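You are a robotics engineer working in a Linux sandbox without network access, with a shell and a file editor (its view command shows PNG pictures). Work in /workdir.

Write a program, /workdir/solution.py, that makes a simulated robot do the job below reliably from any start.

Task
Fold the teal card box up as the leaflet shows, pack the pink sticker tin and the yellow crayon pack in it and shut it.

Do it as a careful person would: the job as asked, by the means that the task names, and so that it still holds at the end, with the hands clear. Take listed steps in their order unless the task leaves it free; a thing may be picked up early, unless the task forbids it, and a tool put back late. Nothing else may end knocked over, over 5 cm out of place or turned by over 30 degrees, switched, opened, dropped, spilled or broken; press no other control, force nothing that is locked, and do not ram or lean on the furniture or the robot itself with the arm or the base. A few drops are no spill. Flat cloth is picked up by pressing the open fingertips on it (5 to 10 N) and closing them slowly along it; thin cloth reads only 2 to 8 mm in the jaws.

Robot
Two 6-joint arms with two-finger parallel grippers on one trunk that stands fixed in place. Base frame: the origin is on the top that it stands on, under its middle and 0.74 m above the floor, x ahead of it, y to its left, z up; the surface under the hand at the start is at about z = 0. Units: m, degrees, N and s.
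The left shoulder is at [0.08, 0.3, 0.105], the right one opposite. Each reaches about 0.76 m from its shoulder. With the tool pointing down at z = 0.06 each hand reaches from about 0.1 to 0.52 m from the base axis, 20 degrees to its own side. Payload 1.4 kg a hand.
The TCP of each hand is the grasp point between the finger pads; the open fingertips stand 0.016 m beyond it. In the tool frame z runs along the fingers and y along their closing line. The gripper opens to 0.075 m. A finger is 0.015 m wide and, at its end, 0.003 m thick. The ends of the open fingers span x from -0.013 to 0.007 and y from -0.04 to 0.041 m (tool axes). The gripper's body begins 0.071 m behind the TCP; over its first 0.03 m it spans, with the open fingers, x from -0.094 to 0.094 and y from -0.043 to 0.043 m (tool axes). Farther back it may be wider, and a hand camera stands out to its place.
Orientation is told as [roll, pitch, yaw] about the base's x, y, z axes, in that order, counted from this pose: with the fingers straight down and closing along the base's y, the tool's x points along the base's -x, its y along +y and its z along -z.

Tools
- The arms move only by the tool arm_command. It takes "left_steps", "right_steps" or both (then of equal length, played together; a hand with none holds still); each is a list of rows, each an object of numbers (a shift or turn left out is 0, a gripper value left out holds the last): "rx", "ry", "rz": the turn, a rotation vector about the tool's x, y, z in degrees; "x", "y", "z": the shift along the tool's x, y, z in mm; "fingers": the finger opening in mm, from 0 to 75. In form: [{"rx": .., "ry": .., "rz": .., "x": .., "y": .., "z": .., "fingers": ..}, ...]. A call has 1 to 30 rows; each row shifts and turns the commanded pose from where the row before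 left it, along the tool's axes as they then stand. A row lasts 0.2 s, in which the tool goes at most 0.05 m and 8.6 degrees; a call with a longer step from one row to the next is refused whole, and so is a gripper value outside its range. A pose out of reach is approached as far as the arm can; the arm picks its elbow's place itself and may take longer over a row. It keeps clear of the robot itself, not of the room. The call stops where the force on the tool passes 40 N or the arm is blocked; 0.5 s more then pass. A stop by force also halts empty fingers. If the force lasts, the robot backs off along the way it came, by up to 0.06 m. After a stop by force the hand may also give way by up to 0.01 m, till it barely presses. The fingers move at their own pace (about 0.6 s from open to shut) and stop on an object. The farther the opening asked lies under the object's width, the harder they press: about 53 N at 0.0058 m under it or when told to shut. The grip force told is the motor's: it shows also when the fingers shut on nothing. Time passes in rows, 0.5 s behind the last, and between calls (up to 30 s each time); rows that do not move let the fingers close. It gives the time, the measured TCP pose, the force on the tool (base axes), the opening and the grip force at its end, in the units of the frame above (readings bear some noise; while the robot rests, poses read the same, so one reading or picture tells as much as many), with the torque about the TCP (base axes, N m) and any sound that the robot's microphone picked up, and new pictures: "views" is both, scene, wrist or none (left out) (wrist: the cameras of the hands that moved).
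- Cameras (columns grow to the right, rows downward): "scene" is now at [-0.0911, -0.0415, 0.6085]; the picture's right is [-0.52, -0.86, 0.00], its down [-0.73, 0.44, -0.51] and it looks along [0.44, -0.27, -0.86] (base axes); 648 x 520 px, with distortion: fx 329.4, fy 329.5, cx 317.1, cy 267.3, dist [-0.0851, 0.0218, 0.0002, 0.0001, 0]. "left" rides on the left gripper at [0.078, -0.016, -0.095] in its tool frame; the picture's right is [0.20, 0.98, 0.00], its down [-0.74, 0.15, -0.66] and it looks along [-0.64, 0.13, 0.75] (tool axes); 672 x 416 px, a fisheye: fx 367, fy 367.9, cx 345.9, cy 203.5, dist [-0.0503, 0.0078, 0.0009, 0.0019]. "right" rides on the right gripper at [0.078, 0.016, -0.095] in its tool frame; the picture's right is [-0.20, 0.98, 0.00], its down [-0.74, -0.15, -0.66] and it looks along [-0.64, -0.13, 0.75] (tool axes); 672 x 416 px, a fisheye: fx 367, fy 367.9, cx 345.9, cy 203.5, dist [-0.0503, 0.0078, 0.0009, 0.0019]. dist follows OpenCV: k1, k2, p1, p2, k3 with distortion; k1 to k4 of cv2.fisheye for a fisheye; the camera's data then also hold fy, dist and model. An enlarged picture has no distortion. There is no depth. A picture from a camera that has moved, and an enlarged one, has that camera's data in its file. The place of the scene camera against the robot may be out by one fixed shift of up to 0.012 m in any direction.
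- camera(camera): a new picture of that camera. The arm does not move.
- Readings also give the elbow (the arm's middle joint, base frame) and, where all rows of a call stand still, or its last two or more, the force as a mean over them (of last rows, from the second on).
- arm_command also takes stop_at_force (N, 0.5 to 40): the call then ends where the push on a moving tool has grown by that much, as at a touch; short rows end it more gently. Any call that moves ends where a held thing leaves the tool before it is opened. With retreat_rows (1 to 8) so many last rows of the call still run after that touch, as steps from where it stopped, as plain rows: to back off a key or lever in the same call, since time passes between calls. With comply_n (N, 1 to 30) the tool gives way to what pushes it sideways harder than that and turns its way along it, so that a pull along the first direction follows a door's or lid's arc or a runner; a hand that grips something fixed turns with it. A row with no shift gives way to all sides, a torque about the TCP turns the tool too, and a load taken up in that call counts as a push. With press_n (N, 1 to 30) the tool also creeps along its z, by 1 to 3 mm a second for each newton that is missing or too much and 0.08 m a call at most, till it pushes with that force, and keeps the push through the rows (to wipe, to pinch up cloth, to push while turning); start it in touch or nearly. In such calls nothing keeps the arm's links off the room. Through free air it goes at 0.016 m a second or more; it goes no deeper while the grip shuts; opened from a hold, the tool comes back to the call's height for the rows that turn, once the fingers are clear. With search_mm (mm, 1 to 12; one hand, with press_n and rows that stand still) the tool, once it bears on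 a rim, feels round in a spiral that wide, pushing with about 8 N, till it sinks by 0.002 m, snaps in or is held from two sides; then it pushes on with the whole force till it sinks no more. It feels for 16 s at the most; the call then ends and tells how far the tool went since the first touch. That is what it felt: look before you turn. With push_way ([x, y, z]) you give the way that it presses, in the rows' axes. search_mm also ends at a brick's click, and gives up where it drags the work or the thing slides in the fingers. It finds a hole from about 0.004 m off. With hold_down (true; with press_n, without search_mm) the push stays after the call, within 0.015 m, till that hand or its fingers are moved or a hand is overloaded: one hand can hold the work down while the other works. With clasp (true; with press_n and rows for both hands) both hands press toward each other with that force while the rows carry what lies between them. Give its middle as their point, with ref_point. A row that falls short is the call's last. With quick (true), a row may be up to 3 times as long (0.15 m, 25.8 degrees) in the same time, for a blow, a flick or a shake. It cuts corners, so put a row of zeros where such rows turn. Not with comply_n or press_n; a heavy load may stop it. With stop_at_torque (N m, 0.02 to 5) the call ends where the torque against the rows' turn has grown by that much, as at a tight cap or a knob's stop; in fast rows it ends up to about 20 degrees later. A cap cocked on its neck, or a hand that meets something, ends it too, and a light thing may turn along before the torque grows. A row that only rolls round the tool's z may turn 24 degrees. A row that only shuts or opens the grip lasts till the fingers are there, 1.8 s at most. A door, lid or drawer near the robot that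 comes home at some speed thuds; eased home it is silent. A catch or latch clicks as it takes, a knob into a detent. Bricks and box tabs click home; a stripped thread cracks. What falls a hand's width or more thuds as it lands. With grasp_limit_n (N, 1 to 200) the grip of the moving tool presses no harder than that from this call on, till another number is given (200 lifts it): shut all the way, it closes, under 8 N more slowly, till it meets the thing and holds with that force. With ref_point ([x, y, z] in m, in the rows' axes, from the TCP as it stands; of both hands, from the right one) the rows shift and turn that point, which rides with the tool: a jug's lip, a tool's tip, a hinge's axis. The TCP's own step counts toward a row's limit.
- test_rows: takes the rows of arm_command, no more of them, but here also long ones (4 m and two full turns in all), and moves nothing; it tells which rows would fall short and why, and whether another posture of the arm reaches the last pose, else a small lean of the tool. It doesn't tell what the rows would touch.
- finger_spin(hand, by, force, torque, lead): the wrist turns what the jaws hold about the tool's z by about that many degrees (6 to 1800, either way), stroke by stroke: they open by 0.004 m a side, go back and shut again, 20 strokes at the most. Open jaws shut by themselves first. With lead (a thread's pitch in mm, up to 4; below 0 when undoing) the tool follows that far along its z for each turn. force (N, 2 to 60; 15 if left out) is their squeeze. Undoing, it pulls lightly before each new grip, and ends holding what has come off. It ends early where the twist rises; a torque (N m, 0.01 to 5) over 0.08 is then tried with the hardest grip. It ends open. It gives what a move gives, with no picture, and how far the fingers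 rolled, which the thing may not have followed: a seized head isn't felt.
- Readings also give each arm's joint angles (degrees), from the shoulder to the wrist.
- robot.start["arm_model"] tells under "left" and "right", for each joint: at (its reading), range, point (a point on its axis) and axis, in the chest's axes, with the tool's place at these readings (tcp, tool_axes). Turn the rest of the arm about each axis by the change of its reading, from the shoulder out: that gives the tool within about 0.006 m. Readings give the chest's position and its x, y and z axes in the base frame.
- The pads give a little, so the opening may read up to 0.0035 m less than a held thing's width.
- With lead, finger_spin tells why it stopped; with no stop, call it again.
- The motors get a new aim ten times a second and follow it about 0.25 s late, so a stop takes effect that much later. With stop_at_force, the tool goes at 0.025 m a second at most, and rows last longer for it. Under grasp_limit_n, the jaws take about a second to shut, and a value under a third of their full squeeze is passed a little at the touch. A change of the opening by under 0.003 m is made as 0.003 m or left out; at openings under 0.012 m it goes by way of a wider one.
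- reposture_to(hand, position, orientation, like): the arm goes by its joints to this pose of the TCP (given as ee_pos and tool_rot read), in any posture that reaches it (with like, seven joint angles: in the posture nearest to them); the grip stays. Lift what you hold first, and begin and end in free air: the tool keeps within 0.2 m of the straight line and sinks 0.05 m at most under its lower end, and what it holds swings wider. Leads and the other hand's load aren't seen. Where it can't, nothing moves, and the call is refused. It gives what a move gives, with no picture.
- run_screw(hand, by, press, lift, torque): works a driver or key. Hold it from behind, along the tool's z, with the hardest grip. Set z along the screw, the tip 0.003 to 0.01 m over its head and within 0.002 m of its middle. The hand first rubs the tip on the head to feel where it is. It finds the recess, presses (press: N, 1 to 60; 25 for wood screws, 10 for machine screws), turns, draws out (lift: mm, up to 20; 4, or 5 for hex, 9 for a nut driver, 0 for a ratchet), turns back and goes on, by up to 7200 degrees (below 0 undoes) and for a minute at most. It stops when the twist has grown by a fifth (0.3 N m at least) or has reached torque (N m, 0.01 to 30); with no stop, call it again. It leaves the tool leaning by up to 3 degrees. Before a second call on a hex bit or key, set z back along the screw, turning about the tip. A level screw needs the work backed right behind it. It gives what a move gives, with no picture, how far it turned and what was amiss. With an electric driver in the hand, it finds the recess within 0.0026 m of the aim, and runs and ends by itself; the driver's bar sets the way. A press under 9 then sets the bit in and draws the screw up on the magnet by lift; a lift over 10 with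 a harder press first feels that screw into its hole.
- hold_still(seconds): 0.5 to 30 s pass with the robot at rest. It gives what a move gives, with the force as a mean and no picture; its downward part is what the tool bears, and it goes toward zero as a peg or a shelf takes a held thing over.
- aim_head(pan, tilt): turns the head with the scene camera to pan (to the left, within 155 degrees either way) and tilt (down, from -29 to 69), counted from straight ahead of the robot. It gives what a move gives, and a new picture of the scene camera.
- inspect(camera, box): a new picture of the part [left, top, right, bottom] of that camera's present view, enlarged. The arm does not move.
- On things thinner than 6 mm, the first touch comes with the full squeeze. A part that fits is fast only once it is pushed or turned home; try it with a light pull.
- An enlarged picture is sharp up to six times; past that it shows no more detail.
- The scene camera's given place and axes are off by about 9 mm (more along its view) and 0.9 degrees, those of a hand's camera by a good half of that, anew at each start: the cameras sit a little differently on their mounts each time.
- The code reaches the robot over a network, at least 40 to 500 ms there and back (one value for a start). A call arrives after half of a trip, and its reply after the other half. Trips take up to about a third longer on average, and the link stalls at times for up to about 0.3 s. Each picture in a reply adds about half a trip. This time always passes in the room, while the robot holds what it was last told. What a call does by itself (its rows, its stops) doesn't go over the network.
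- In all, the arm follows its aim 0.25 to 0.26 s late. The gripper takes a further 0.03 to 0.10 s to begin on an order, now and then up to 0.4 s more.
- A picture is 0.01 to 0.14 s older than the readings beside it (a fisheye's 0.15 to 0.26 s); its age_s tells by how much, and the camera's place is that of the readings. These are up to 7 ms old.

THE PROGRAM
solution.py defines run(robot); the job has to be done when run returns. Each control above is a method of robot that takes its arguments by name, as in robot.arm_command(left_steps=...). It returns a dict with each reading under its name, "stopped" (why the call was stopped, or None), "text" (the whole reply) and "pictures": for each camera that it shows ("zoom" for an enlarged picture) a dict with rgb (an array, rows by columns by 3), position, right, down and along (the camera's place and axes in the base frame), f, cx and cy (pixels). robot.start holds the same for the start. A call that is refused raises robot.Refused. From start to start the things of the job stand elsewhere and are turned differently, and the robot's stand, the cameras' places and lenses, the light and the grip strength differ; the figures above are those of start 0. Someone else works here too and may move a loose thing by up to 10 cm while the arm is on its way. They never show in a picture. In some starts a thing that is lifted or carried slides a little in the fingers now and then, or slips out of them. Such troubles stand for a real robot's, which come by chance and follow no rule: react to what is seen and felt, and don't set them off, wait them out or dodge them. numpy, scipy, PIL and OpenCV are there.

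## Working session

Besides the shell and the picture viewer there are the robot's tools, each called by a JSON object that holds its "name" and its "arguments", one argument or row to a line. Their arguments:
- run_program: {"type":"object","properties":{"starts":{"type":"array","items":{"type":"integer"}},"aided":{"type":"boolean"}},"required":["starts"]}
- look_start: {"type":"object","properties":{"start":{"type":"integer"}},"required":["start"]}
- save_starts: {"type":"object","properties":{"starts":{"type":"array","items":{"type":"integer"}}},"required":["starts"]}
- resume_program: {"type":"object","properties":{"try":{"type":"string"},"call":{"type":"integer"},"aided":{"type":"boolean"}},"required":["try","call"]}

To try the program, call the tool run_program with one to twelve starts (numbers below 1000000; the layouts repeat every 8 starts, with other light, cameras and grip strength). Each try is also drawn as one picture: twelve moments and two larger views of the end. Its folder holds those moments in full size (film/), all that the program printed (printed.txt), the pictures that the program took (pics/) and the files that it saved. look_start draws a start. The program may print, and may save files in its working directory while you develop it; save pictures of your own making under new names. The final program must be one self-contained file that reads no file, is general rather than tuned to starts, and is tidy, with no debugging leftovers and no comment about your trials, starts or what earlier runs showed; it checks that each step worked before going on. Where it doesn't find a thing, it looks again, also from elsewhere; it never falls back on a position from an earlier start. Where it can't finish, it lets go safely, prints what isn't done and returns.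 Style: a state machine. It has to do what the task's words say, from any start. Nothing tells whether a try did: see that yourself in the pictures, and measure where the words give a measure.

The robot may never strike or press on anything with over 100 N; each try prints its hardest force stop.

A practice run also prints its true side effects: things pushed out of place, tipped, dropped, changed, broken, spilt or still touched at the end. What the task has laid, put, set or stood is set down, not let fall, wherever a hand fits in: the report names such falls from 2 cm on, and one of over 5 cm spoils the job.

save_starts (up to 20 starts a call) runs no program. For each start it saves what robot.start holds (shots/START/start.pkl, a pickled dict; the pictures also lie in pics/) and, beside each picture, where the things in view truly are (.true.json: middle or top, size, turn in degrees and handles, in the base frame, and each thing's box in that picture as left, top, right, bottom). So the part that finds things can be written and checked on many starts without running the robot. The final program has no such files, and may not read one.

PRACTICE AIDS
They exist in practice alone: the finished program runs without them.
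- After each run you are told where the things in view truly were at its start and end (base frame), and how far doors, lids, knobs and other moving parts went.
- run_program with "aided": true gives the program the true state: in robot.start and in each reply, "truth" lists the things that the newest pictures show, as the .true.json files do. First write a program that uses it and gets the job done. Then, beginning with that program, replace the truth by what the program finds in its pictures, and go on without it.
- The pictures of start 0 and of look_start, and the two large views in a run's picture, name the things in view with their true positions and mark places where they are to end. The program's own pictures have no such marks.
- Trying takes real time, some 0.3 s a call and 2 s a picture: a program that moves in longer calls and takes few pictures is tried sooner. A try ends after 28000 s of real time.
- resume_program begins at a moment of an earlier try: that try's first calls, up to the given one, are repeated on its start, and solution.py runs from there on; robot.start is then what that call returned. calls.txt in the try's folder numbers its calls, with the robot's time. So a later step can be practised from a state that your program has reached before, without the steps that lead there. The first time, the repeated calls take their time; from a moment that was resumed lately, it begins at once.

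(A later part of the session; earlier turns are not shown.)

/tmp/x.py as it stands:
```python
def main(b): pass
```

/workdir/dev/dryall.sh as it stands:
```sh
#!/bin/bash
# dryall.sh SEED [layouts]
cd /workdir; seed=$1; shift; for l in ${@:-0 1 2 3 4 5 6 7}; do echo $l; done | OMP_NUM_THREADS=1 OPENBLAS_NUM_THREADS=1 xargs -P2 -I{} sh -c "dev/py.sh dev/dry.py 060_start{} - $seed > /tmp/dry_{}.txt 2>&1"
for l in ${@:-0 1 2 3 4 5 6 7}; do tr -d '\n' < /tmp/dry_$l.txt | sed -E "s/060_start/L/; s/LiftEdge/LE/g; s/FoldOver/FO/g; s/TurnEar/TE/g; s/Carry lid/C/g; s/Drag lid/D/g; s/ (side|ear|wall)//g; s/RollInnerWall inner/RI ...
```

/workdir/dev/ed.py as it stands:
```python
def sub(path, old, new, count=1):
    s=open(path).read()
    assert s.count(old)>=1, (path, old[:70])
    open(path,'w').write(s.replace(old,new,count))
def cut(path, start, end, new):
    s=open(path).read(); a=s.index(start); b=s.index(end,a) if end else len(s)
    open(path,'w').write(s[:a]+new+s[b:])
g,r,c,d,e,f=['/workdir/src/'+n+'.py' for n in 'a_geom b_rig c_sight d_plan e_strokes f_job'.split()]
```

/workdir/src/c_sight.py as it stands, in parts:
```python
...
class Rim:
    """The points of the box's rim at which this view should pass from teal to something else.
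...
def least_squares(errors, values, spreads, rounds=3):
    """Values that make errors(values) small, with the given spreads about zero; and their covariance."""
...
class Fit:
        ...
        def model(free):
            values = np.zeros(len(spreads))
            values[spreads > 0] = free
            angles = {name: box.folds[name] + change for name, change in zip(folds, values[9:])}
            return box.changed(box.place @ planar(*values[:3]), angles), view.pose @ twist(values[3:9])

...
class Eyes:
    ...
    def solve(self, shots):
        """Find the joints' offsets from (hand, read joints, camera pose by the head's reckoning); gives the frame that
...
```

```bash
cd /workdir; cat src/d_plan.py; cat src/b_rig.py
```

```text
# ---------------------------------------------------------------- choosing how to do a stroke

GOOD_ENOUGH, WORKABLE = 6.0, -12.0
FLIPS = (1, -1)
BEHIND_TIPS = [i for i in range(HAND_COUNT) if i >= FINGER_COUNT or i % len(FINGER_BALLS) > 1]
PARKINGS = np.array([[turn, *fold, 0, 0] for turn in range(-40, 91, 10) for fold in ((-10, 95, 80), (-35, 112, 82))], float)
ASIDE = 18
SLANTS = ((14, 0, 0), (0, 0, 1.5), (27, 0, 2.5), (14, 16, 2), (14, -16, 2))  # tilt, lean, cost


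def parkings(hand):
    """Folded postures, turned from the middle to the arm's own side."""
    return PARKINGS * [1 if hand == "left" else -1, 1, 1, 1, 1, 1]


def idle_cover(room, hand):
    """The other arm, parked out of this one's way."""
    return room.covers(OTHER[hand], parkings(OTHER[hand])[ASIDE], 0)[0]


def worth(clearance):
    return np.interp(clearance, [-100, 0, 6, 20], [-500, -40, 8, 20])


def holds_at(spots, height=CARD, yaws=range(0, 360, 30), slants=SLANTS):
    """Ways to press shut fingertips on the spots (x, y, cost)."""
    return [(cost + extra, fingertip(shift(x, y, height) @ spin("z", yaw) @ spin("x", lean) @ spin("y", -tilt), 1))
            for x, y, cost in spots for yaw in yaws for tilt, lean, extra in slants]


def grips_on(box, walls, places=(-40, 0, 40)):
    """Ways to take one of these standing walls between the pads, from above."""
    frames = box.changed(HOME).frames()
    return [(abs(x) * 0.04 + abs(tilt) * 0.15, fingertip(frames[wall] @ shift(x, 32, 0) @ spin("x", -90) @ spin("y", tilt), flip))
            for wall in walls for x in places for tilt in (-25, -12, 0, 12, 25) for flip in FLIPS]


class Hold:
    """A way for the second hand to help. gap: its opening; touched: panels it may meet; span: which of the
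    working hand's key poses it is there for; moves: shifts of its pose that it goes through."""
    gap, touched, span, moves = 0.0, (), slice(None), np.array([HOME])

    def __init__(self, options):
        self.costs, self.poses = map(np.array, zip(*options))

    def weed(self, blocks, working):
        """Drop the options that are in the way of the box, and put those first that leave the working hand room."""
        holding = hand_balls(self.poses, self.gap, 0)
        clear = (Room(blocks, None).distance(holding) - BALL_RADII[:HAND_COUNT]).min(1)
        apart = np.linalg.norm(holding[:, FINGER_COUNT:, None] - working, axis=-1).min((1, 2))
        order = np.argsort(self.costs - worth(clear) - 0.1 * np.minimum(apart, 130))
        kept = order[clear[order] > min(0, clear.max() - 3)]
        self.costs, self.poses = self.costs[kept], self.poses[kept]


class Press(Hold):
    """Hold the box with shut fingertips pressed on its flat parts."""
    lift = 25

    def __init__(self, spots, force=18):
        super().__init__(holds_at(spots))
        self.force = force

    def take(self, job, arm, pose):
        arm.travel(shift(z=30) @ pose, job.room(), 0)
        job.register(arm, needed=False)
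        self.height = pose[2, 3]
        arm.move([shift(z=25) @ pose, shift(z=5) @ pose])
        arm.stay(7, press_n=self.force, hold_down=True)
        if arm.force()[2] < 0.72 * self.force:
            show(arm, "soft")
            arm.stay(6, press_n=self.force, hold_down=True)
        show(arm, "hold")
        if (arm.pose() - pose)[2, 3] < -11:
            raise Hitch("the holding hand has missed the box")

    def leave(self, arm):
        arm.rise(self.lift + max(self.height - arm.pose()[2, 3], 0), step=8)


class Clamp(Hold):
    """Hold the box by a side wall, best by one that leans, upright, so that the front wall comes to a stop against it."""
    gap, touched = 30.0, SIDES

    def __init__(self, box):
        super().__init__([(cost + 2 * np.clip(min(box.folds[side], 86) - box.folds[other], 0, 5), pose) for side, other in (SIDES, SIDES[::-1])
                          for cost, pose in grips_on(box.changed(folds={side: 92}), [side], (-45, -20, 0, 20, 45))])

    def take(self, job, arm, pose):
        arm.travel(pose @ shift(z=-45), job.room(), 40)
        job.register(arm)
        arm.move([pose @ shift(z=-40), shift(z=2) @ pose])
        arm.stay(3, 0, grasp_limit_n=200)
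        if arm.gap() > 8:
            raise Hitch("the side is not between the pads")
        arm.stay(5, press_n=12, hold_down=True)
        show(arm, "hold")

    def leave(self, arm):
        arm.stay(2, self.gap)
        arm.back_off(50)


class Seat(Hold):
    """Press on the top of the double front wall, which drives its tabs into their slots."""
    touched, span = ("front wall", "wall top", "inner wall"), slice(-2, None)

    def __init__(self):
        super().__init__(holds_at([(x, -76, abs(x) * 0.01) for x in (-75, -50, 50, 75)], 83, (60, 90, 120, 240, 270, 300)))

    def take(self, job, arm, pose):
        arm.travel(pose, job.around.including(job.hoped.blocks()), 0)
        arm.move([shift(z=-15) @ pose])

    @staticmethod
    def push(arm, force):
        arm.stay(11, press_n=force, hold_down=True)
        show(arm, "pressed")

    def leave(self, arm):
        arm.rise(30, step=8)


class Brace(Press):
    """Hold the box by pressing on the top of its front wall, leaning out of the lid's way."""
    touched, span, force, lift = Seat.touched, slice(5), 12, 30

    def __init__(self):
        Hold.__init__(self, [(abs(x) * 0.04 + abs(tilt) * 0.1 + lean * 0.1 + abs(turn) * 0.05,
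                              fingertip(shift(x, -77, 62) @ spin("x", lean) @ spin("y", tilt) @ spin("z", turn), flip))
                             for x in (-40, 0, 40) for lean in (10, 16, 22) for tilt in (-14, 0, 14) for turn in (-45, -22, 0, 22, 45)
                             for flip in FLIPS])


class Poke(Hold):
    """Reach for the box's front with one finger over the other; the lower one goes through these points."""
    gap, touched, span = 50.0, tuple(PANELS), slice(5, None)

    def __init__(self, points):
        super().__init__([(abs(lean - 50) * 0.1 + abs(aside) * 0.08 + abs(roll) * 0.08,
                           fingertip(shift(*points[0]) @ spin("z", aside) @ spin("x", lean) @ spin("z", roll), flip, self.gap / 2))
                          for lean in (36, 47, 58, 69) for aside in (-36, -18, 0, 18, 36) for roll in (-30, 0, 30) for flip in FLIPS
                          if aside * roll <= 0])
        self.moves = np.array([shift(*point - points[0]) for point in points])

    def leave(self, arm):
        arm.back_off(30)


class Stroke:
    """Work on the box by one hand, while the other may help. Poses are in the box's frame.

    ways: (cost, key poses, settings); gap: the fingers' opening; touched: panels that the working hand may meet;
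    holds: what the other hand does, in turn; folds: the creases' angles at the stroke's far end; swept: for each
    key pose, the moving panels that only the fingertips may meet.
    """
    name, most = "lid", 100

    def __init__(self, box, ways, gap, touched, holds=(), folds=None, swept=()):
        self.box, self.gap, self.touched, self.holds, self.folds = box, gap, touched, holds, folds
        self.swept = [Room(blocks, None) for blocks in swept]
        clear = self.clear_of_swept(hand_balls(np.array([way[1] for way in ways]), gap, 0), BEHIND_TIPS)
        ways = sorted(((cost + max(6 - room, 0), *way) for (cost, *way), room in zip(ways, clear) if room > -4), key=lambda way: way[0])
        self.costs, self.poses = np.array([way[0] for way in ways]), np.array([way[1] for way in ways])
        self.settings = [way[2] for way in ways]
        for hold in holds:
            working = hand_balls(self.poses[:2], gap, 0)[:, :, FINGER_COUNT:-3].mean(0).reshape(-1, 3)
            hold.weed(self.in_the_way(hold, box.changed(HOME)), working)

    def vary(self, failures):
        """Shuffle the preferences, so that a stroke that has failed is done in another way."""
        for choice in (self, *self.holds):
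            choice.costs = choice.costs + CHANCE.uniform(0, 4 * min(failures, 3), len(choice.costs))

    def clear_of_swept(self, centres, chosen):
        """Least distance of the chosen balls from the moving panels; centres: by way, key pose and ball."""
        return np.min([np.full(len(centres), np.inf)] + [(room.distance(centres[:, i, chosen]) - BALL_RADII[chosen]).min(1)
                                                         for i, room in enumerate(self.swept)], 0)

    def in_the_way(self, hold, box):
        return (box.blocks(hold.touched) + box.changed(folds=self.folds).blocks(set(PANELS) - set(self.touched) | set(hold.touched))
                + [(box.place @ frame, half) for room in self.swept[hold.span] for frame, half in room.blocks])

    def key_poses(self, place):
        return place @ self.poses

    @staticmethod
    def ranked(room, hand, poses, costs, gap, most):
        """Clearances, costs, indices and joint angles of the reachable ones among the pose lists, the best first."""
        joints = joints_for(hand, poses)
        chosen = np.flatnonzero(room.joint_room(hand, joints).min(1) > 0.5)[:most]
        if not len(chosen):
            return [], [], [], []
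        clear = room.clearance(hand, joints[chosen].reshape(-1, 6), gap, True).reshape(len(chosen), -1).min(1) + room.slack
        costs = costs[chosen] + room.reluctance(hand, joints[chosen])
        order = np.argsort(costs - worth(clear))
        return clear[order], costs[order], chosen[order], joints[chosen[order]]

    def best(self, place, around, least=-np.inf):
        """(score, working hand, its way's index, the other hand's poses) with the box at that place; no hand if none beats least."""
        box, best = self.box.changed(place), (least, None, None, None)
        for hand in HANDS:
            idle = None if self.holds else idle_cover(around, hand)
            helps, room = None, around.including(box.blocks(self.touched), idle)
            for clear, cost, index, joints in list(zip(*self.ranked(room, hand, self.key_poses(place), self.costs, self.gap, self.most)))[:24]:
                poses = []
                if worth(clear) - cost <= best[0]:
                    break
                if helps is None:
                    helps = [self.helps(hold, OTHER[hand], box, around) for hold in self.holds]
                if None in helps:
                    break
                working = room.covers(hand, joints, self.gap).astype(np.float32)
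                clear = min(clear, self.clear_of_swept(carry(inverse(place), working[None, :, 0]), IS_LINK)[0])
                for hold, (clears, costs, chosen, covers) in zip(self.holds, helps):
                    clears, costs = np.minimum(clears, clear), cost + costs
                    for cover in working[hold.span][::-1]:
                        hopeful = worth(clears) - costs > best[0]
                        if hopeful.any():
                            clears[hopeful] = np.minimum(clears[hopeful], arms_apart(covers[hopeful], cover))
                    pick = (worth(clears) - costs).argmax()
                    clear, cost, poses = clears[pick], costs[pick], poses + [place @ hold.poses[chosen[pick]]]
                if worth(clear) - cost > best[0]:
                    best = (worth(clear) - cost, hand, index, poses)
        return best

    def helps(self, hold, hand, box, around):
        """Clearances, costs, indices and covers of the hold's options that this hand can reach, or None."""
        room = around.including(self.in_the_way(hold, box))
        clear, costs, chosen, joints = self.ranked(room, hand, box.place @ hold.moves @ hold.poses[:, None], hold.costs, hold.gap, 130)
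        return (clear, costs, chosen, room.covers(hand, joints[:, 0], hold.gap).astype(np.float32)) if len(chosen) else None


# ---------------------------------------------------------------- driving the arms

class Hitch(Exception):
    """A step did not go as planned."""


class NoWay(Hitch):
    """An arm can't get where it should."""


class Stuck(Exception):
    """The job can't be finished."""


ROW_KEYS = ("rx", "ry", "rz", "x", "y", "z")


class Arm:
    """One arm. Poses are true ones: the offsets found for its joints stand between them and the readings."""

    def __init__(self, rig, hand):
        self.rig, self.hand = rig, hand
        self.offsets = rig.offsets[hand]
        self.command = self.reading()
        self.command_known, self.engaged, self.loaded = False, False, False

    def other(self):
        return self.rig.arms[OTHER[self.hand]]

    def reading(self):
        reply = self.rig.reply
        pose = shift(*np.array(reply[self.hand + "_ee_pos"]) * 1000)
        pose[:3, :3] = Rotation.from_euler("xyz", reply[self.hand + "_tool_rot"], degrees=True).as_matrix() @ DOWN[:3, :3]
        return pose

    def joints(self):
        return joints_for(self.hand, self.reading()) + self.offsets

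    def pose(self):
        return pose_at(self.hand, self.joints())

    def aim(self):
        return pose_at(self.hand, joints_for(self.hand, self.command) + self.offsets)

    def gap(self):
        return self.rig.reply[self.hand + "_finger_gap"] * 1000

    def cover(self, room):
        return room.covers(self.hand, self.joints(), self.gap())[0]

    def force(self):
        return np.array(self.rig.reply[self.hand + "_ft_force"])

    def torque(self):
        return np.array(self.rig.reply[self.hand + "_ft_torque"])

    def play(self, poses, gaps=None, push=-UP, **options):
        """Go through the poses, a row for each. Card that slides out from between the fingers is no reason to stop."""
        gaps, self.engaged = [gaps] * len(poses) if np.ndim(gaps) == 0 else gaps, True
        joints = joints_for(self.hand, np.array(poses)) - self.offsets
        if joint_room(joints).min() < -25 or np.abs(np.diff([joints_for(self.hand, self.command), *joints], axis=0)).max() > 45:
            raise Hitch(f"the {self.hand} arm can't reach that far")
        ahead = list(zip(pose_at(self.hand, np.array([within_range(self.hand, row) for row in joints])), gaps))
        while ahead:
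            steps, last = [], self.command
            for pose, gap in ahead:
                steps += [(step, gap) for step in between(last, pose, 48, 8.4)]
                last = pose
            rows = [dict(zip(ROW_KEYS, map(float, untwist(inverse(start) @ step))))
                    | ({} if gap is None else {"fingers": float(np.clip(gap, 0, WIDE))})
                    for start, (step, gap) in zip([self.command] + [step for step, _ in steps], steps[:30])]
            if "press_n" in options:
                options["push_way"] = [float(v) for v in push @ self.command[:3, :3]]
            reply = self.rig.ask("arm_command", **{self.hand + "_steps": rows}, **options)
            trouble = reply["stopped"] or next((value for key, value in reply.items() if "out of reach" in key), None)
            if trouble:
                self.command, self.command_known = self.reading(), False
                slid = re.search(r"row (\d+).*left the tool", trouble)
                if not slid:
                    self.rig.barred += [(self.hand, self.joints())] * ("force" not in trouble)
                    raise Hitch(f"{self.hand} arm: {trouble}")
                P(trouble)
                ahead = steps[int(slid[1]):]
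                continue
            self.command, ahead = steps[len(rows) - 1][0].copy(), steps[len(rows):]
            if "press_n" in options:
                self.command[:3, 3] += push * ((self.reading() - self.command)[:3, 3] @ push)
                self.command_known = False
        return self.rig.reply

    def move(self, poses, gap=None, step=20.0, turn=5.0, **options):
        """Go through the poses along straight lines."""
        starts = [self.aim(), *poses]
        self.play([pose for a, b in zip(starts, poses) for pose in between(a, b, step, turn)], gap, **options)

    def stay(self, rows, gap=None, **options):
        return self.play([self.aim()] * rows, gap, **options)

    def rise(self, height, step=12.0):
        self.move([shift(z=height) @ self.aim()], step=step)

    def back_off(self, distance):
        """Draw the fingers out along themselves."""
        self.move([self.aim() @ shift(z=-distance)], step=15)

    def resync(self):
        """Pressing moves the commanded pose by an untold amount; in free air, set it anew."""
        if self.command_known:
            return
        pose = self.reading()
        turn = Rotation.from_matrix(pose[:3, :3] @ DOWN[:3, :3]).as_euler("xyz", degrees=True)
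        try:
            self.rig.ask("reposture_to", hand=self.hand, position=[float(v) for v in pose[:3, 3] / 1000],
                         orientation=[float(v) for v in turn], like=self.rig.reply[self.hand + "_joint angles"])
            self.command, self.command_known = pose, True
        except Hitch:
            P("resync refused")
            self.command[2, 3] = pose[2, 3]

    def travel(self, goal, room, gap=None, wary=()):
        """Go to a pose or to joint angles by a way that is clear, if possible also of the blocks that it is wary of."""
        self.resync()
        goal = joints_for(self.hand, goal) if goal.ndim == 2 else goal
        goal = within_range(self.hand, goal - self.offsets) + self.offsets
        start = joints_for(self.hand, self.aim())
        if np.abs(goal - start).max() < 1.5 and gap is None:
            return
        cover, width = self.other().cover(room), max(self.gap(), gap or 0)
        wary = [block for block, clear in zip(wary, Room(list(wary), room.offsets).clearances(self.hand, start[None], width)[0]) if clear > 0]
        ways = (find_way(room.including(blocks, cover), self.hand, start, goal, width, want) for blocks, want in ((wary, 14), ([], 9), ([], 3)))
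        if room.including([], cover).clearance(self.hand, goal[None], width)[0] < -12 or not (way := next(filter(None, ways), None)):
            if gap is not None and gap < self.gap() - 10:
                self.stay(3, gap)
                return self.travel(pose_at(self.hand, goal), room, None, wary)
            P("   no way", self.hand, room.including([], cover).clearances(self.hand, np.array([start, goal]), width).min(0))
            self.rig.barred.append((self.hand, goal))
            raise NoWay(f"no clear way for the {self.hand} arm")
        self.play(pose_at(self.hand, np.vstack([joint_line(a, b, 5.0)[1:] for a, b in zip(way, way[1:])])), gap)
        self.engaged = False


class Rig:
    """The robot, its newest readings and its two arms."""

    def __init__(self, robot):
        self.robot, self.reply, self.clicks, self.barred = robot, robot.start, 0, []
        self.offsets = {hand: np.zeros(6) for hand in HANDS}
        self.arms = {hand: Arm(self, hand) for hand in HANDS}

    def ask(self, control, **arguments):
        try:
            reply = getattr(self.robot, control)(**arguments)
        except self.robot.Refused as refusal:
            raise Hitch(f"{control} refused: {refusal}") from refusal
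        if "left_ee_pos" in reply:
            self.reply = reply
        self.clicks += str(reply.get("heard")).count("click")
        return reply
```

```bash
cd /workdir; sed -n 255,292p src/f_job.py; grep -n doubts src/*; (dev/m.sh /tmp/x.py; time dev/dryall.sh 1 7 2) 2>&1 | tail -20
```

```text
                          for corners in box.changed(HOME).corners().values() for a, b in zip(corners, np.roll(corners, 1, 0))])
        card, around = card[np.unique(np.round(card / 15), axis=0, return_index=True)[1]], self.around
        return np.array([distances(carry(place, card)) for place in places])

    def is_free(self, start, goal):
        """Whether the box has its room on the way between two places, or at least what it has at the way's ends."""
        room = self.room_for_box(glide(start, goal, 12), self.box)
        return (room >= np.minimum(BOX_ROOM, room[[0, -1]].min(0) - 1)).all()

    def mover(self, start, goal):
        """The stroke that takes the box straight from one place to another, if that can be done."""
        if not self.is_free(start, goal):
            return None
        box = self.box.changed(start)
        stroke = Carry(box, goal) if box.standing() else Drag(box, goal)
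        return stroke if stroke.best(start, self.around, 0.0)[1] else None

    def better_place(self, strokes, folds):
        """The best score to be had for these strokes, which make these folds, and the box's move to or toward the place for it, if any."""
        def score(place, least):
            result = np.inf
            for stroke in strokes:
                result = min(result, stroke.best(place, self.around, least)[0])
                if result <= least:
                    break
            return result

        def cramp(places):
            room = np.min([self.room_for_box(places, box) for box in (self.box, self.box.changed(folds=folds))], (0, 2))
            return np.interp(room, [-50, 3, BOX_ROOM], [110, 7, 0])

        @functools.cache
        def leg_to(index):
            return self.mover(start, goals[index])

        start = self.box.place
        reach, move = score(start, WORKABLE), None
        best = max(reach - cramp([start])[0], WORKABLE - 10)
src/c_sight.py:281:        self.doubts = dict(zip(folds, np.sqrt(np.diag(covariance))[len(free) - len(folds):]))
L7 127s ->250,-281,51;D 20 r;LE r 20 r;FO r 14 l;->287,-292,64;C 20 r;LE l 19 r;FO l 11 r;->295,-282,52;C 20 r;TE r back 10 r;->293,-357,66;=>448,-635;Slide pack 12 r;->289,-340,65;->376,-394,52;C 20 r;->338,-292,46;C 19 r;->390,-327,58;C 17 r;TE l back 11 r;LE inner 16 r;->230,-226,26;C 18 r;TE r front 16 r;->247,-183,36;C 20 r;TE l front 16 r;->155,-101,53;C 20 r;FO inner 9 r;->162,-86,83;C 20 l;RIW 9 r;->284,-240,52;C 20 r;LE r w 20 r;FO r w 17 l;->404,-351,30;->437,-382,31;C 20 r;LE l w 20 r;FO l w 6 r;LE lid flap 18 r;FO lid flap 17 l;->308,-218,66;->240,-89,33;C 20 r;->271,-333,18;->413,-357,35;C 18 r;->325,-236,30;->257,-197,25;C 17 r;->225,-86,30;C 18 r;LiftLid 2 l;->320,-265,29;C 20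 r;PushLid 10 l;Pack tin 7 r;=>388,-635;Slide pack 14 r;Pack pack 9 r;->295,-233,19;C 20 r;TuckFlap 5 l

L2 117s =>249,-381;Slide pack 14 r;=>277,-287;Slide tin 13 r;=>279,-381;Slide pack 14 r;LE r 20 l;FO r 12 l;->252,28,49;C 20 l;LE l 20 l;FO l 18 r;TE r back 12 l;->264,13,30;C 20 l;TE l back 18 l;LE inner 19 r;TE r front 15 r;TE l front 16 r;->170,156,9;C 20 l;FO inner 11 r;->235,178,13;C 20 l;RIW 10 r;->235,-92,15;C 18 l;LE r w 20 l;FO r w 16 l;->431,-133,33;C 20 r;LE l w 20 l;FO l w 17 r;LE lid flap 18 r;FO lid flap 17 l;->372,-93,76;C 20 r;LiftLid 10 r;->398,-139,45;C 20 r;PushLid 3 l;Pack tin 7 r;Pack pack 9 r;->334,-102,3;C 20 r;TuckFlap 8 l


real	2m7.879s
user	4m3.609s
sys	0m0.789s
```

```bash
cd /workdir; sed -n 225,300p src/c_sight.py; grep -n doubts dev/*.py | head; cat dev/truth.py
```

```text
        slopes = np.stack([errors(values + 0.01 * step) - now for step in np.eye(len(values))], 1) / 0.01
        weighted = slopes.T / (1 + (now / 1.5) ** 2)
        covariance = np.linalg.inv(weighted @ slopes + prior)
        values = values - covariance @ (weighted @ now + prior @ values)
    return values, covariance


def align(view, model, spreads, reaches, among=NAMES):
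    """Fit the values of model(values) -> (box, camera pose) to the picture, looking ever less far for each rim point."""
    values = np.zeros(len(spreads))
    for reach in reaches:
        rim = Rim(view, *model(values), among)
        near = rim.distance < reach

        def errors(trial):
            box, pose = model(trial)
            pixels = view.pixels(on_panels(panel_frames(box), rim.panels[near], rim.local[near]), pose)
            return dot(pixels - rim.found[near], rim.outward[near]) / max(0.25 * reach, 1.0)

        values, covariance = least_squares(errors, values, spreads, 2)
    return values, covariance, Rim(view, *model(values))


# ---------------------------------------------------------------- finding things

def best_place(evidence, points, weights, middle, reach, step):
    """The place within reach of middle (x, y, yaw) at which the weighted points agree best with the evidence,
    and that agreement, from -1 to 1."""
    middle, reach, step = (np.array(values, float) for values in (middle, reach, step))
    for _ in range(4):
        xs, ys, yaws = (m + s * np.arange(-(r // s), r // s + 1) for m, r, s in zip(middle, reach, step))
        grid = np.array([(x, y, 0) for x in xs for y in ys])
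        scores = np.array([evidence(carry(spin("z", yaw), points) + grid[:, None]) @ weights for yaw in yaws])
        turn, spot = np.unravel_index(scores.argmax(), scores.shape)
        middle, reach, step = np.r_[grid[spot, :2], yaws[turn]], np.minimum(reach, 1.3 * step), step / 2.5
    return planar(*middle), scores.max() / np.abs(weights).sum()


NEAR, FAR = (24, 16, 11, 8, 6, 4, 3), (60, 45, 30, 20, 14, 10, 7, 5, 4, 3)


class Fit:
    """The box and the camera's pose, fitted to a picture. Each spread tells how far a value may stray; 0 holds it."""

    def __init__(self, view, box, place=0, camera=(0, 0), folds=None, reaches=NEAR):
        folds = folds or {}
        spreads = np.r_[place, place, 0.4 * place, np.repeat(camera, 3), list(folds.values())]

        def model(free):
            values = np.zeros(len(spreads))
            values[spreads > 0] = free
            angles = {name: box.folds[name] + change for name, change in zip(folds, values[9:])}
            return box.changed(box.place @ planar(*values[:3]), angles), view.pose @ twist(values[3:9])

        free, covariance, self.rim = align(view, model, spreads[spreads > 0], reaches)
        self.box, self.pose = model(free)
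        self.doubts = dict(zip(folds, np.sqrt(np.diag(covariance))[len(free) - len(folds):]))
        self.count, self.share = self.rim.share()

    def merit(self):
        return self.count * (self.share - 0.4)


def place_box(view, box, reach):
    """The box at the place near its own where most of its card falls on teal, and the least of the table beside it."""
    def inset(depth, start):
        return on_panels(panel_frames(home), RIM_PANEL, np.c_[RIM_POINT - depth * RIM_NORMAL, 0 * RIM_PANEL])[RIM_IS_CUT][start::8]

    home = box.changed(HOME)
    card, beside = np.vstack([inset(5, 0), inset(22, 4)]), inset(-12, 2)
    beside = beside[(beside[:, 2] < 5) & (Room(home.blocks(flat_too=True), None).distance(beside) > 6) & (Room(home.blocks(), None).distance(beside) > 40)]
    evidence = view.evidence(cv2.morphologyEx((view.teal > 0.2).astype(np.uint8), cv2.MORPH_CLOSE, disc(5)) > 0)
    weights = np.r_[np.ones(len(card)), -np.ones(len(beside))]
    return box.changed(best_place(evidence, np.vstack([card, beside]), weights, unplanar(box.place), reach, (15, 15, 6))[0])



np.set_printoptions(precision=1,suppress=True,linewidth=170)
import pickle, time, traceback
OFF={'left':np.array([1.52,0.82,0.05,2.93,0.81,1.5]),'right':np.array([0.27,0.7,-0.1,0.26,-1.92,-1.97])}
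TXT=open('out.txt','w'); T0=time.time(); LIMIT=[55]
def P(*a): print(*a,file=TXT,flush=True)
GAUGE=[np.eye(4)]; TRUTH={}; LAST={}; SNAPS=[]; LOOKS=[]
FRESH=set()
def note(r):
    if r.get('pictures'): FRESH.clear(); FRESH.update(t['name'] for t in r.get('truth') or [])
    for t in r.get('truth') or []: TRUTH[t['name']]=t
    for k,v in r.items():
        if 'sound' in k or 'hear' in k or 'micro' in k: P('SOUND',k,v)
_ask=Rig.ask
def ask(s,c,**k):
    r=_ask(s,c,**k); note(r)
    if r.get('stopped') and 'left the tool' not in r['stopped'] or any('out of reach' in k for k in r):
        P('STOPPED call',s.calls+1,[r[a] for h in HANDS if h+'_steps' in k or 'other arm' in str(r.get('text')) for a in (h+'_joint angles',h+'_ft_force')],[f.name+':%d'%f.lineno for f in traceback.extract_stack() if f.filename.endswith('solution.py') and f.name not in('play','move','ask','ask2','stay')][-2:])
    if r.get('pictures'):
        pics={c:p|dict(rgb=cv2.imencode('.png',p['rgb'],[cv2.IMWRITE_PNG_COMPRESSION,1])[1]) for c,p in r['pictures'].items()}
        with open('snaps2.pkl','ab') as f: pickle.dump((pics,{a:v for a,v in s.reply.items() if a not in('pictures','truth','text','arm_model')}|dict(call=s.calls+1),dict(TRUTH)),f)
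    if time.time()-T0>LIMIT[0]*60: LIMIT[0]=1e9; raise Stuck('dev time limit')
    return r
Rig.ask=ask
def true_box():
    t=TRUTH['teal card box']; x,y=np.array(t['centre'][:2])*1000; yaw=t['yaw']
    for n in('lid','back wall'):
        u=TRUTH.get('teal card box '+n)
        if u and 'axis' in u and abs(TRUTH.get('teal card box back wall',{}).get('now',0))<3:
            d=np.array(u['centre'][:2])*1000-[x,y]; y2=math.degrees(math.atan2(-d[0],d[1]))
            if abs(y2-yaw)<0.8: yaw=y2; break
    return Box(planar(x,y,yaw),{n:TRUTH['teal card box '+n]['now'] for n in PANELS if 'teal card box '+n in TRUTH})
def true_things():
    t=TRUTH.get('card box leaflet',dict(centre=[0.515,-0.027,0.133],yaw=-98)); L=planar(t['centre'][0]*1000,t['centre'][1]*1000,t['yaw'])
    out=[(L@shift(0,-96,0)@spin('x',-22)@shift(0,60,143),np.array([210,60,143.]))]
    for n in('pink sticker tin','yellow crayon pack'):
        if n in TRUTH:
            t=TRUTH[n]; out.append((shift(*np.array(t['centre'])*1000)@spin('z',t['yaw']),np.array(t['size'])*500))
    return out
def show(arm,tag='',frame=None):
    if 'teal card box' not in TRUTH or QUIET[0]: return
    h=arm.hand; r=arm.rig.reply; b=TRUTH['teal card box']; F=inverse(GAUGE[0]@true_box().place if frame is None else frame); N=arm.pose(); A=arm.aim()
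    P('  ',tag,h[0],'tip',carry(F@N,[0,0,TIP]),'lag',F[:3,:3]@(carry(N,[0,0,TIP])-carry(A,[0,0,TIP])),'F',F[:3,:3]@r[h+'_ft_force'],'gap %.1f'%arm.gap(),'box',*[int(1000*c) for c in b['centre'][:2]],'%.0f'%b['yaw'],b['tilt'],
        ' '.join('%s=%.0f'%(''.join(w[0] for w in n[14:].split()),t['now']) for n,t in TRUTH.items() if 'now' in t and abs(t['now'])>1.5 and (tag=='SET' or abs(t['now']-LAST.get(n,0))>1.5)))
    if tag=='SET': LAST.update({n:t['now'] for n,t in TRUTH.items() if 'now' in t})
def zoom(rig,pt,w=70):
    c=rig.ask('camera',camera='scene')['pictures']['scene']; d=np.array(pt)/1000-c['position']
    a,e=(d@c['right'])/(d@c['along']),(d@c['down'])/(d@c['along']); k=c['dist']; r2=a*a+e*e; q=1+k[0]*r2+k[1]*r2*r2
    u=np.clip(c['cx']+c['f']*a*q,w,648-w); v=np.clip(c['cy']+c['f']*e*q,w*.8,520-w*.8)
    rig.ask('inspect',camera='scene',box=[int(u-w),int(v-w*.8),int(u+w),int(v+w*.8)])
def compare(box,tag=''):
    if 'teal card box' not in TRUTH: return
    t=true_box(); GAUGE[0]=box.place@inverse(t.place); ab=lambda n:''.join(w[0] for w in n.split())
    P('  ',tag,'at',unplanar(t.place).round(0),'err',unplanar(box.place)-unplanar(t.place),' '.join('%s%+.0f'%(ab(n),box.folds[n]-t.folds[n]) for n in CREASES if 'teal card box '+n in FRESH and abs(box.folds[n]-t.folds[n])>2.5),'|',
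      ' '.join('%s=%.0f'%(ab(n),t.folds[n]) for n in CREASES if abs(t.folds[n]-LAST.get('teal card box '+n,0))>2.5),'| STATE',CALLS[0],'%dm'%((time.time()-T0)/60))
    LAST.update({n:t['now'] for n,t in TRUTH.items() if 'now' in t})
_ask2=Rig.ask
def ask2(s,c,**k):
    r=_ask2(s,c,**k); s.calls+=1; CALLS[0]=s.calls; return r
Rig.ask=ask2; Rig.calls=0
STATE=None; CALLS=[0]; QUIET=[0]
def state(b,tag=''):
    d=dict(head=b.eyes.head_error,mounts=b.eyes.mounts,offsets=b.eyes.offsets,box=(b.box.place,b.box.folds),leaflet=b.leaflet,table=b.table,items=b.items,packed=b.packed,loose=b.loose,calls=b.rig.calls)
    pickle.dump(d,open('state_%d.pkl'%b.rig.calls,'wb'))
    t=TRUTH.get('card box leaflet')
    if t:
        now=np.r_[np.array(t['centre'][:2])*1000,t['yaw']]
        if np.abs(now-LAST.setdefault('leaflet',now)).max()>1.5: P('LEAFLET MOVED',now-LAST['leaflet']); LAST['leaflet']=now
_look=Bench.look
def look(b,*a,**k): _look(b,*a,**k); state(b)
Bench.look=look
_gr=Job.get_ready
def get_ready(b):
    r=_gr(b); P(*b.eyes.debug); t=TRUTH.get('card box leaflet'); P('leaflet',unplanar(b.leaflet),t and (t['centre'],t['yaw']),'table',unplanar(b.table))
    compare(b.box,'ready'); state(b); return r
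Job.get_ready=get_ready
def begin(robot):
    rig=Rig(robot); b=Job(rig); note(robot.start)
    if STATE:
        import base64; d=pickle.loads(base64.b64decode(STATE)); e=b.eyes; e.head_error,e.mounts,e.offsets=d['head'],d['mounts'],d['offsets']; e.forget()
        b.box=Box(*d['box']); b.leaflet,b.table,b.items=d['leaflet'],d['table'] if 'table' in d else planar(310,-60,1),d['items']; e.leaflet=b.leaflet; b.loose=d.get('loose',CREASES); b.packed=d.get('packed',{}); rig.calls=d.get('calls',100); e.scene(); compare(b.box)
    return b
def run(robot):
    try: main(begin(robot))
    except Exception: P(traceback.format_exc())
    P('END cpu %.0f s'%time.process_time())
    pickle.dump([(c,[(g.place,g.folds) for g in gs],m,l,p) for c,gs,m,l,p in LOOKS],open('looks.pkl','wb'))
SLOW=[0,None]
_play=Arm.play
def play(s,poses,gaps=None,**k):
    n=SLOW[0]
    if not n or len(poses)<=n or 'press_n' in k or SLOW[1]: return _play(s,poses,gaps,**k)
    for i in range(0,len(poses),n):
        _play(s,poses[i:i+n],gaps if np.ndim(gaps)==0 else gaps[i:i+n],**k); show(s,'  .%d'%i)
Arm.play=play
_travel=Arm.travel
def travel(s,*a,**k):
    SLOW[1]='travel'
    try: _travel(s,*a,**k)
    finally: SLOW[1]=None
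Arm.travel=travel
def fine(b,tag):
    r=b.rig.reply
    P(tag,' '.join('%s=%.1f'%(''.join(w[0] for w in n[14:].split()),t['now']) for n,t in TRUTH.items() if 'now' in t and abs(t['now'])>1.5),'FL',r['left_ft_force'],'FR',r['right_ft_force'],'gap %.1f %.1f'%(r['left_finger_gap']*1e3,r['right_finger_gap']*1e3),[l for l in r['text'].split('\n') if 'ound' in l or 'click' in l])
```

```bash
cd /workdir; grep -n "covariance\|least_squares(\|align(" src/*
```

```text
src/a_geom.py:148:    return optimize.least_squares(lambda angles: untwist(wanted @ pose_at(hand, angles) @ shift(z=TIP)) * [1.5, 1.5, 0.5, 1, 1, 1],
src/c_sight.py:220:def least_squares(errors, values, spreads, rounds=3):
src/c_sight.py:221:    """Values that make errors(values) small, with the given spreads about zero; and their covariance."""
src/c_sight.py:227:        covariance = np.linalg.inv(weighted @ slopes + prior)
src/c_sight.py:228:        values = values - covariance @ (weighted @ now + prior @ values)
src/c_sight.py:229:    return values, covariance
src/c_sight.py:232:def align(view, model, spreads, reaches, among=NAMES):
src/c_sight.py:244:        values, covariance = least_squares(errors, values, spreads, 2)
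src/c_sight.py:245:    return values, covariance, Rim(view, *model(values))
src/c_sight.py:279:        free, covariance, self.rim = align(view, model, spreads[spreads > 0], reaches)
src/c_sight.py:281:        self.doubts = dict(zip(folds, np.sqrt(np.diag(covariance))[len(free) - len(folds):]))
src/c_sight.py:459:        values = least_squares(errors, np.zeros(3), [20, 20, 15], 8)[0]
src/c_sight.py:535:            values = least_squares(lambda trial: errors(trial) / softness, values, softness * np.array([0.4, 0.4, 0.4, 6, 6, 6]))[0]
src/c_sight.py:551:            values = least_squares(lambda trial: errors(trial) / softness, values, [15, 15, 1.5] + [2.0] * 12)[0]
```

```bash
cd /workdir; PYTHONPATH=dev python3 - <<'EOF'
from ed import *
sub(c,'''about zero; and their covariance."""''','''about zero."""''')
sub(c,'''        covariance = np.linalg.inv(weighted @ slopes + prior)
        values = values - covariance @ (weighted @ now + prior @ values)
    return values, covariance
''','''        values = values - np.linalg.solve(weighted @ slopes + prior, weighted @ now + prior @ values)
    return values
''')
sub(c,'''        values, covariance = least_squares(errors, values, spreads, 2)
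    return values, covariance, Rim(view, *model(values))''','''        values = least_squares(errors, values, spreads, 2)
    return values, Rim(view, *model(values))''')
sub(c,'free, covariance, self.rim = align','free, self.rim = align')
sub(c,'''        self.doubts = dict(zip(folds, np.sqrt(np.diag(covariance))[len(free) - len(folds):]))\n''','')
sub(c,'[20, 20, 15], 8)[0]','[20, 20, 15], 8)')
sub(c,'[0.4, 0.4, 0.4, 6, 6, 6]))[0]','[0.4, 0.4, 0.4, 6, 6, 6]))')
sub(c,'[15, 15, 1.5] + [2.0] * 12)[0]','[15, 15, 1.5] + [2.0] * 12)')
EOF
sed -n 218,246p src/c_sight.py; grep -n "least_squares(" src/*; sed -n 470,575p src/c_sight.py
```

```text
def least_squares(errors, values, spreads, rounds=3):
    """Values that make errors(values) small, with the given spreads about zero."""
    prior = np.diag(1 / np.asarray(spreads, float) ** 2)
    for _ in range(rounds):
        now = errors(values)
        slopes = np.stack([errors(values + 0.01 * step) - now for step in np.eye(len(values))], 1) / 0.01
        weighted = slopes.T / (1 + (now / 1.5) ** 2)
        values = values - np.linalg.solve(weighted @ slopes + prior, weighted @ now + prior @ values)
    return values


def align(view, model, spreads, reaches, among=NAMES):
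    """Fit the values of model(values) -> (box, camera pose) to the picture, looking ever less far for each rim point."""
    values = np.zeros(len(spreads))
    for reach in reaches:
        rim = Rim(view, *model(values), among)
        near = rim.distance < reach

        def errors(trial):
            box, pose = model(trial)
            pixels = view.pixels(on_panels(panel_frames(box), rim.panels[near], rim.local[near]), pose)
            return dot(pixels - rim.found[near], rim.outward[near]) / max(0.25 * reach, 1.0)

        values = least_squares(errors, values, spreads, 2)
    return values, Rim(view, *model(values))


src/a_geom.py:148:    return optimize.least_squares(lambda angles: untwist(wanted @ pose_at(hand, angles) @ shift(z=TIP)) * [1.5, 1.5, 0.5, 1, 1, 1],
src/c_sight.py:220:def least_squares(errors, values, spreads, rounds=3):
src/c_sight.py:243:        values = least_squares(errors, values, spreads, 2)
src/c_sight.py:457:        values = least_squares(errors, np.zeros(3), [20, 20, 15], 8)
src/c_sight.py:533:            values = least_squares(lambda trial: errors(trial) / softness, values, softness * np.array([0.4, 0.4, 0.4, 6, 6, 6]))
src/c_sight.py:549:            values = least_squares(lambda trial: errors(trial) / softness, values, [15, 15, 1.5] + [2.0] * 12)
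    """Pixels of the open fingers' tips: whatever passes behind them, they stay dark in all of the views."""
    light, tips = np.max([view.colours[..., 1] / np.percentile(view.light, 85) for view in views], 0), []
    for column, row in views[0].pixels(FINGERTIPS, mount).astype(int):
        patch = cv2.resize(light[row - 70:row + 75, column - 70:column + 70], None, fx=4, fy=4, interpolation=cv2.INTER_CUBIC)
        level = np.percentile(patch[-80:], 8) * 0.5 + np.percentile(patch[:80], 3) * 0.5
        _, labels, sizes, _ = cv2.connectedComponentsWithStats((patch < level).astype(np.uint8))
        rows, columns = np.nonzero(labels == 1 + sizes[1:, cv2.CC_STAT_AREA].argmax())
        tips.append((np.array([columns[rows < rows.min() + 12].mean(), rows.min()]) - 1.5) / 4 + [column - 70, row - 70])
    return np.array(tips)


class Eyes:
    """The three cameras, and what has been found out about their mounts and about the arms' readings."""

    def __init__(self, rig):
        self.rig, self.whole, self.head_error, self.leaflet = rig, None, HOME, None
        self.gains, self.mounts, self.offsets = {}, {}, {hand: np.zeros(6) for hand in HANDS}

    def balanced(self, camera, picture):
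        if camera not in self.gains and (gains := View(picture).balance()) is not None:
            self.gains[camera] = gains
        return View(picture, self.gains.get(camera, 1.0))

    def hide_arms(self, view, own=None):
        for arm in self.rig.arms.values():
            first = HAND_COUNT if arm is own else 0
            view.hide(balls(arm.hand, arm.joints()[None], arm.gap())[0, first:], BALL_RADII[first:] + 3)
        if self.leaflet is not None:
            view.leaflet = view.covered(carry(self.leaflet, SHEET_RIM))
        return view

    def from_head(self, picture):
        view = self.balanced("scene", picture)
        view.pose = view.pose @ self.head_error
        return self.hide_arms(view)

    def scene(self, pan=None, tilt=62):
        """The head's whole view; with a pan, after turning it."""
        reply = self.rig.ask("camera", camera="scene") if pan is None else self.rig.ask("aim_head", pan=pan, tilt=tilt)
        self.whole = self.from_head(reply["pictures"]["scene"])
        return self.whole

    def close_up(self, points):
        """The head's view of these points, enlarged."""
        pixels = self.whole.pixels(points)
        low, high = np.clip(pixels.min(0) - 16, 0, self.whole.size - 60), np.clip(pixels.max(0) + 16, 60, self.whole.size)
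        return self.from_head(self.rig.ask("inspect", camera="scene", box=[int(v) for v in (*low, *high)])["pictures"]["zoom"])

    def wrist(self, arm):
        """The hand's view, once it has come to rest."""
        view = self.balanced(arm.hand, arm.stay(2, views="wrist")["pictures"][arm.hand])
        view.pose = arm.pose() @ self.mounts.setdefault(arm.hand, inverse(arm.reading()) @ view.pose)
        return self.hide_arms(view, arm)

    def set_mount(self, hand, views):
        """Find the hand's camera against its own open fingertips."""
        mount, tips = self.mounts[hand], find_fingertips(views, self.mounts[hand])

        def errors(values):
            return 2 * (views[0].pixels(FINGERTIPS, mount @ twist(values)) - tips).ravel()

        values = np.zeros(6)
        for softness in 30, 5, 1:
            values = least_squares(lambda trial: errors(trial) / softness, values, softness * np.array([0.4, 0.4, 0.4, 6, 6, 6]))
        P("mount", hand, values[3:], errors(values))
        if np.abs(errors(values)).max() > 4 or np.abs(values).max() > 40:
            raise Hitch("the fingertips are not seen")
        self.mounts[hand] = mount @ twist(values)

    def solve(self, shots):
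        """Find the joints' offsets from (hand, read joints, camera pose by the head's reckoning); gives the frame that
        puts that reckoning right."""
        def errors(values):
            offsets = dict(zip(HANDS, values[3:].reshape(2, 6)))
            return np.concatenate([untwist(inverse(pose_at(hand, joints + offsets[hand])) @ planar(*values[:3]) @ pose
                                           @ inverse(self.mounts[hand])) / [0.6, 0.6, 0.6, 2, 2, 2] for hand, joints, pose in shots])

        values = np.zeros(15)
        for softness in 12, 4, 1:
            values = least_squares(lambda trial: errors(trial) / softness, values, [15, 15, 1.5] + [2.0] * 12)
        self.offsets = dict(zip(HANDS, values[3:].reshape(2, 6)))
        self.forget()
        self.debug = ("solve", values, "rms", np.sqrt((errors(values).reshape(-1, 6) ** 2).mean(0)) * [0.6, 0.6, 0.6, 2, 2, 2])
        return planar(*values[:3])

    def forget(self):
        """Go back to the offsets that hold best everywhere."""
        for hand in HANDS:
            self.rig.offsets[hand][:] = self.offsets[hand]

    def register(self, arm, box, loose, needed):
        """Set the arm's offsets to those that hold just here, by how its camera sees the box; gives the box as seen."""
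        view = self.wrist(arm)
        fit = Fit(view, box, camera=(0.8, 6), folds={name: 1.5 for name in raised(box) if name in loose}, reaches=FAR[1:])
        if fit.count >= 30 and fit.share < 0.75:
            closer = follow(view, box, (), loose, camera=(0.8, 6), reaches=FAR[1:])
            P("   closer", fit.count, round(fit.share, 2), closer.count, round(closer.share, 2))
            fit = closer if closer.share > 0.85 and closer.merit() > fit.merit() + 15 else fit
        true = fit.pose @ inverse(self.mounts[arm.hand])
        error = true[:3, 3] - arm.pose()[:3, 3]
        if fit.count < 70 or fit.share < 0.8 or np.linalg.norm(error) > 8: P("   register", arm.hand, fit.count, round(fit.share, 2), error)
        if fit.count < 30 and not needed:
            return box
        if fit.count < 30 or fit.share < 0.62 or np.linalg.norm(error) > 22:
            raise Hitch("the box is not where it was seen")
        arm.offsets += joints_for(arm.hand, true) - arm.joints()
```

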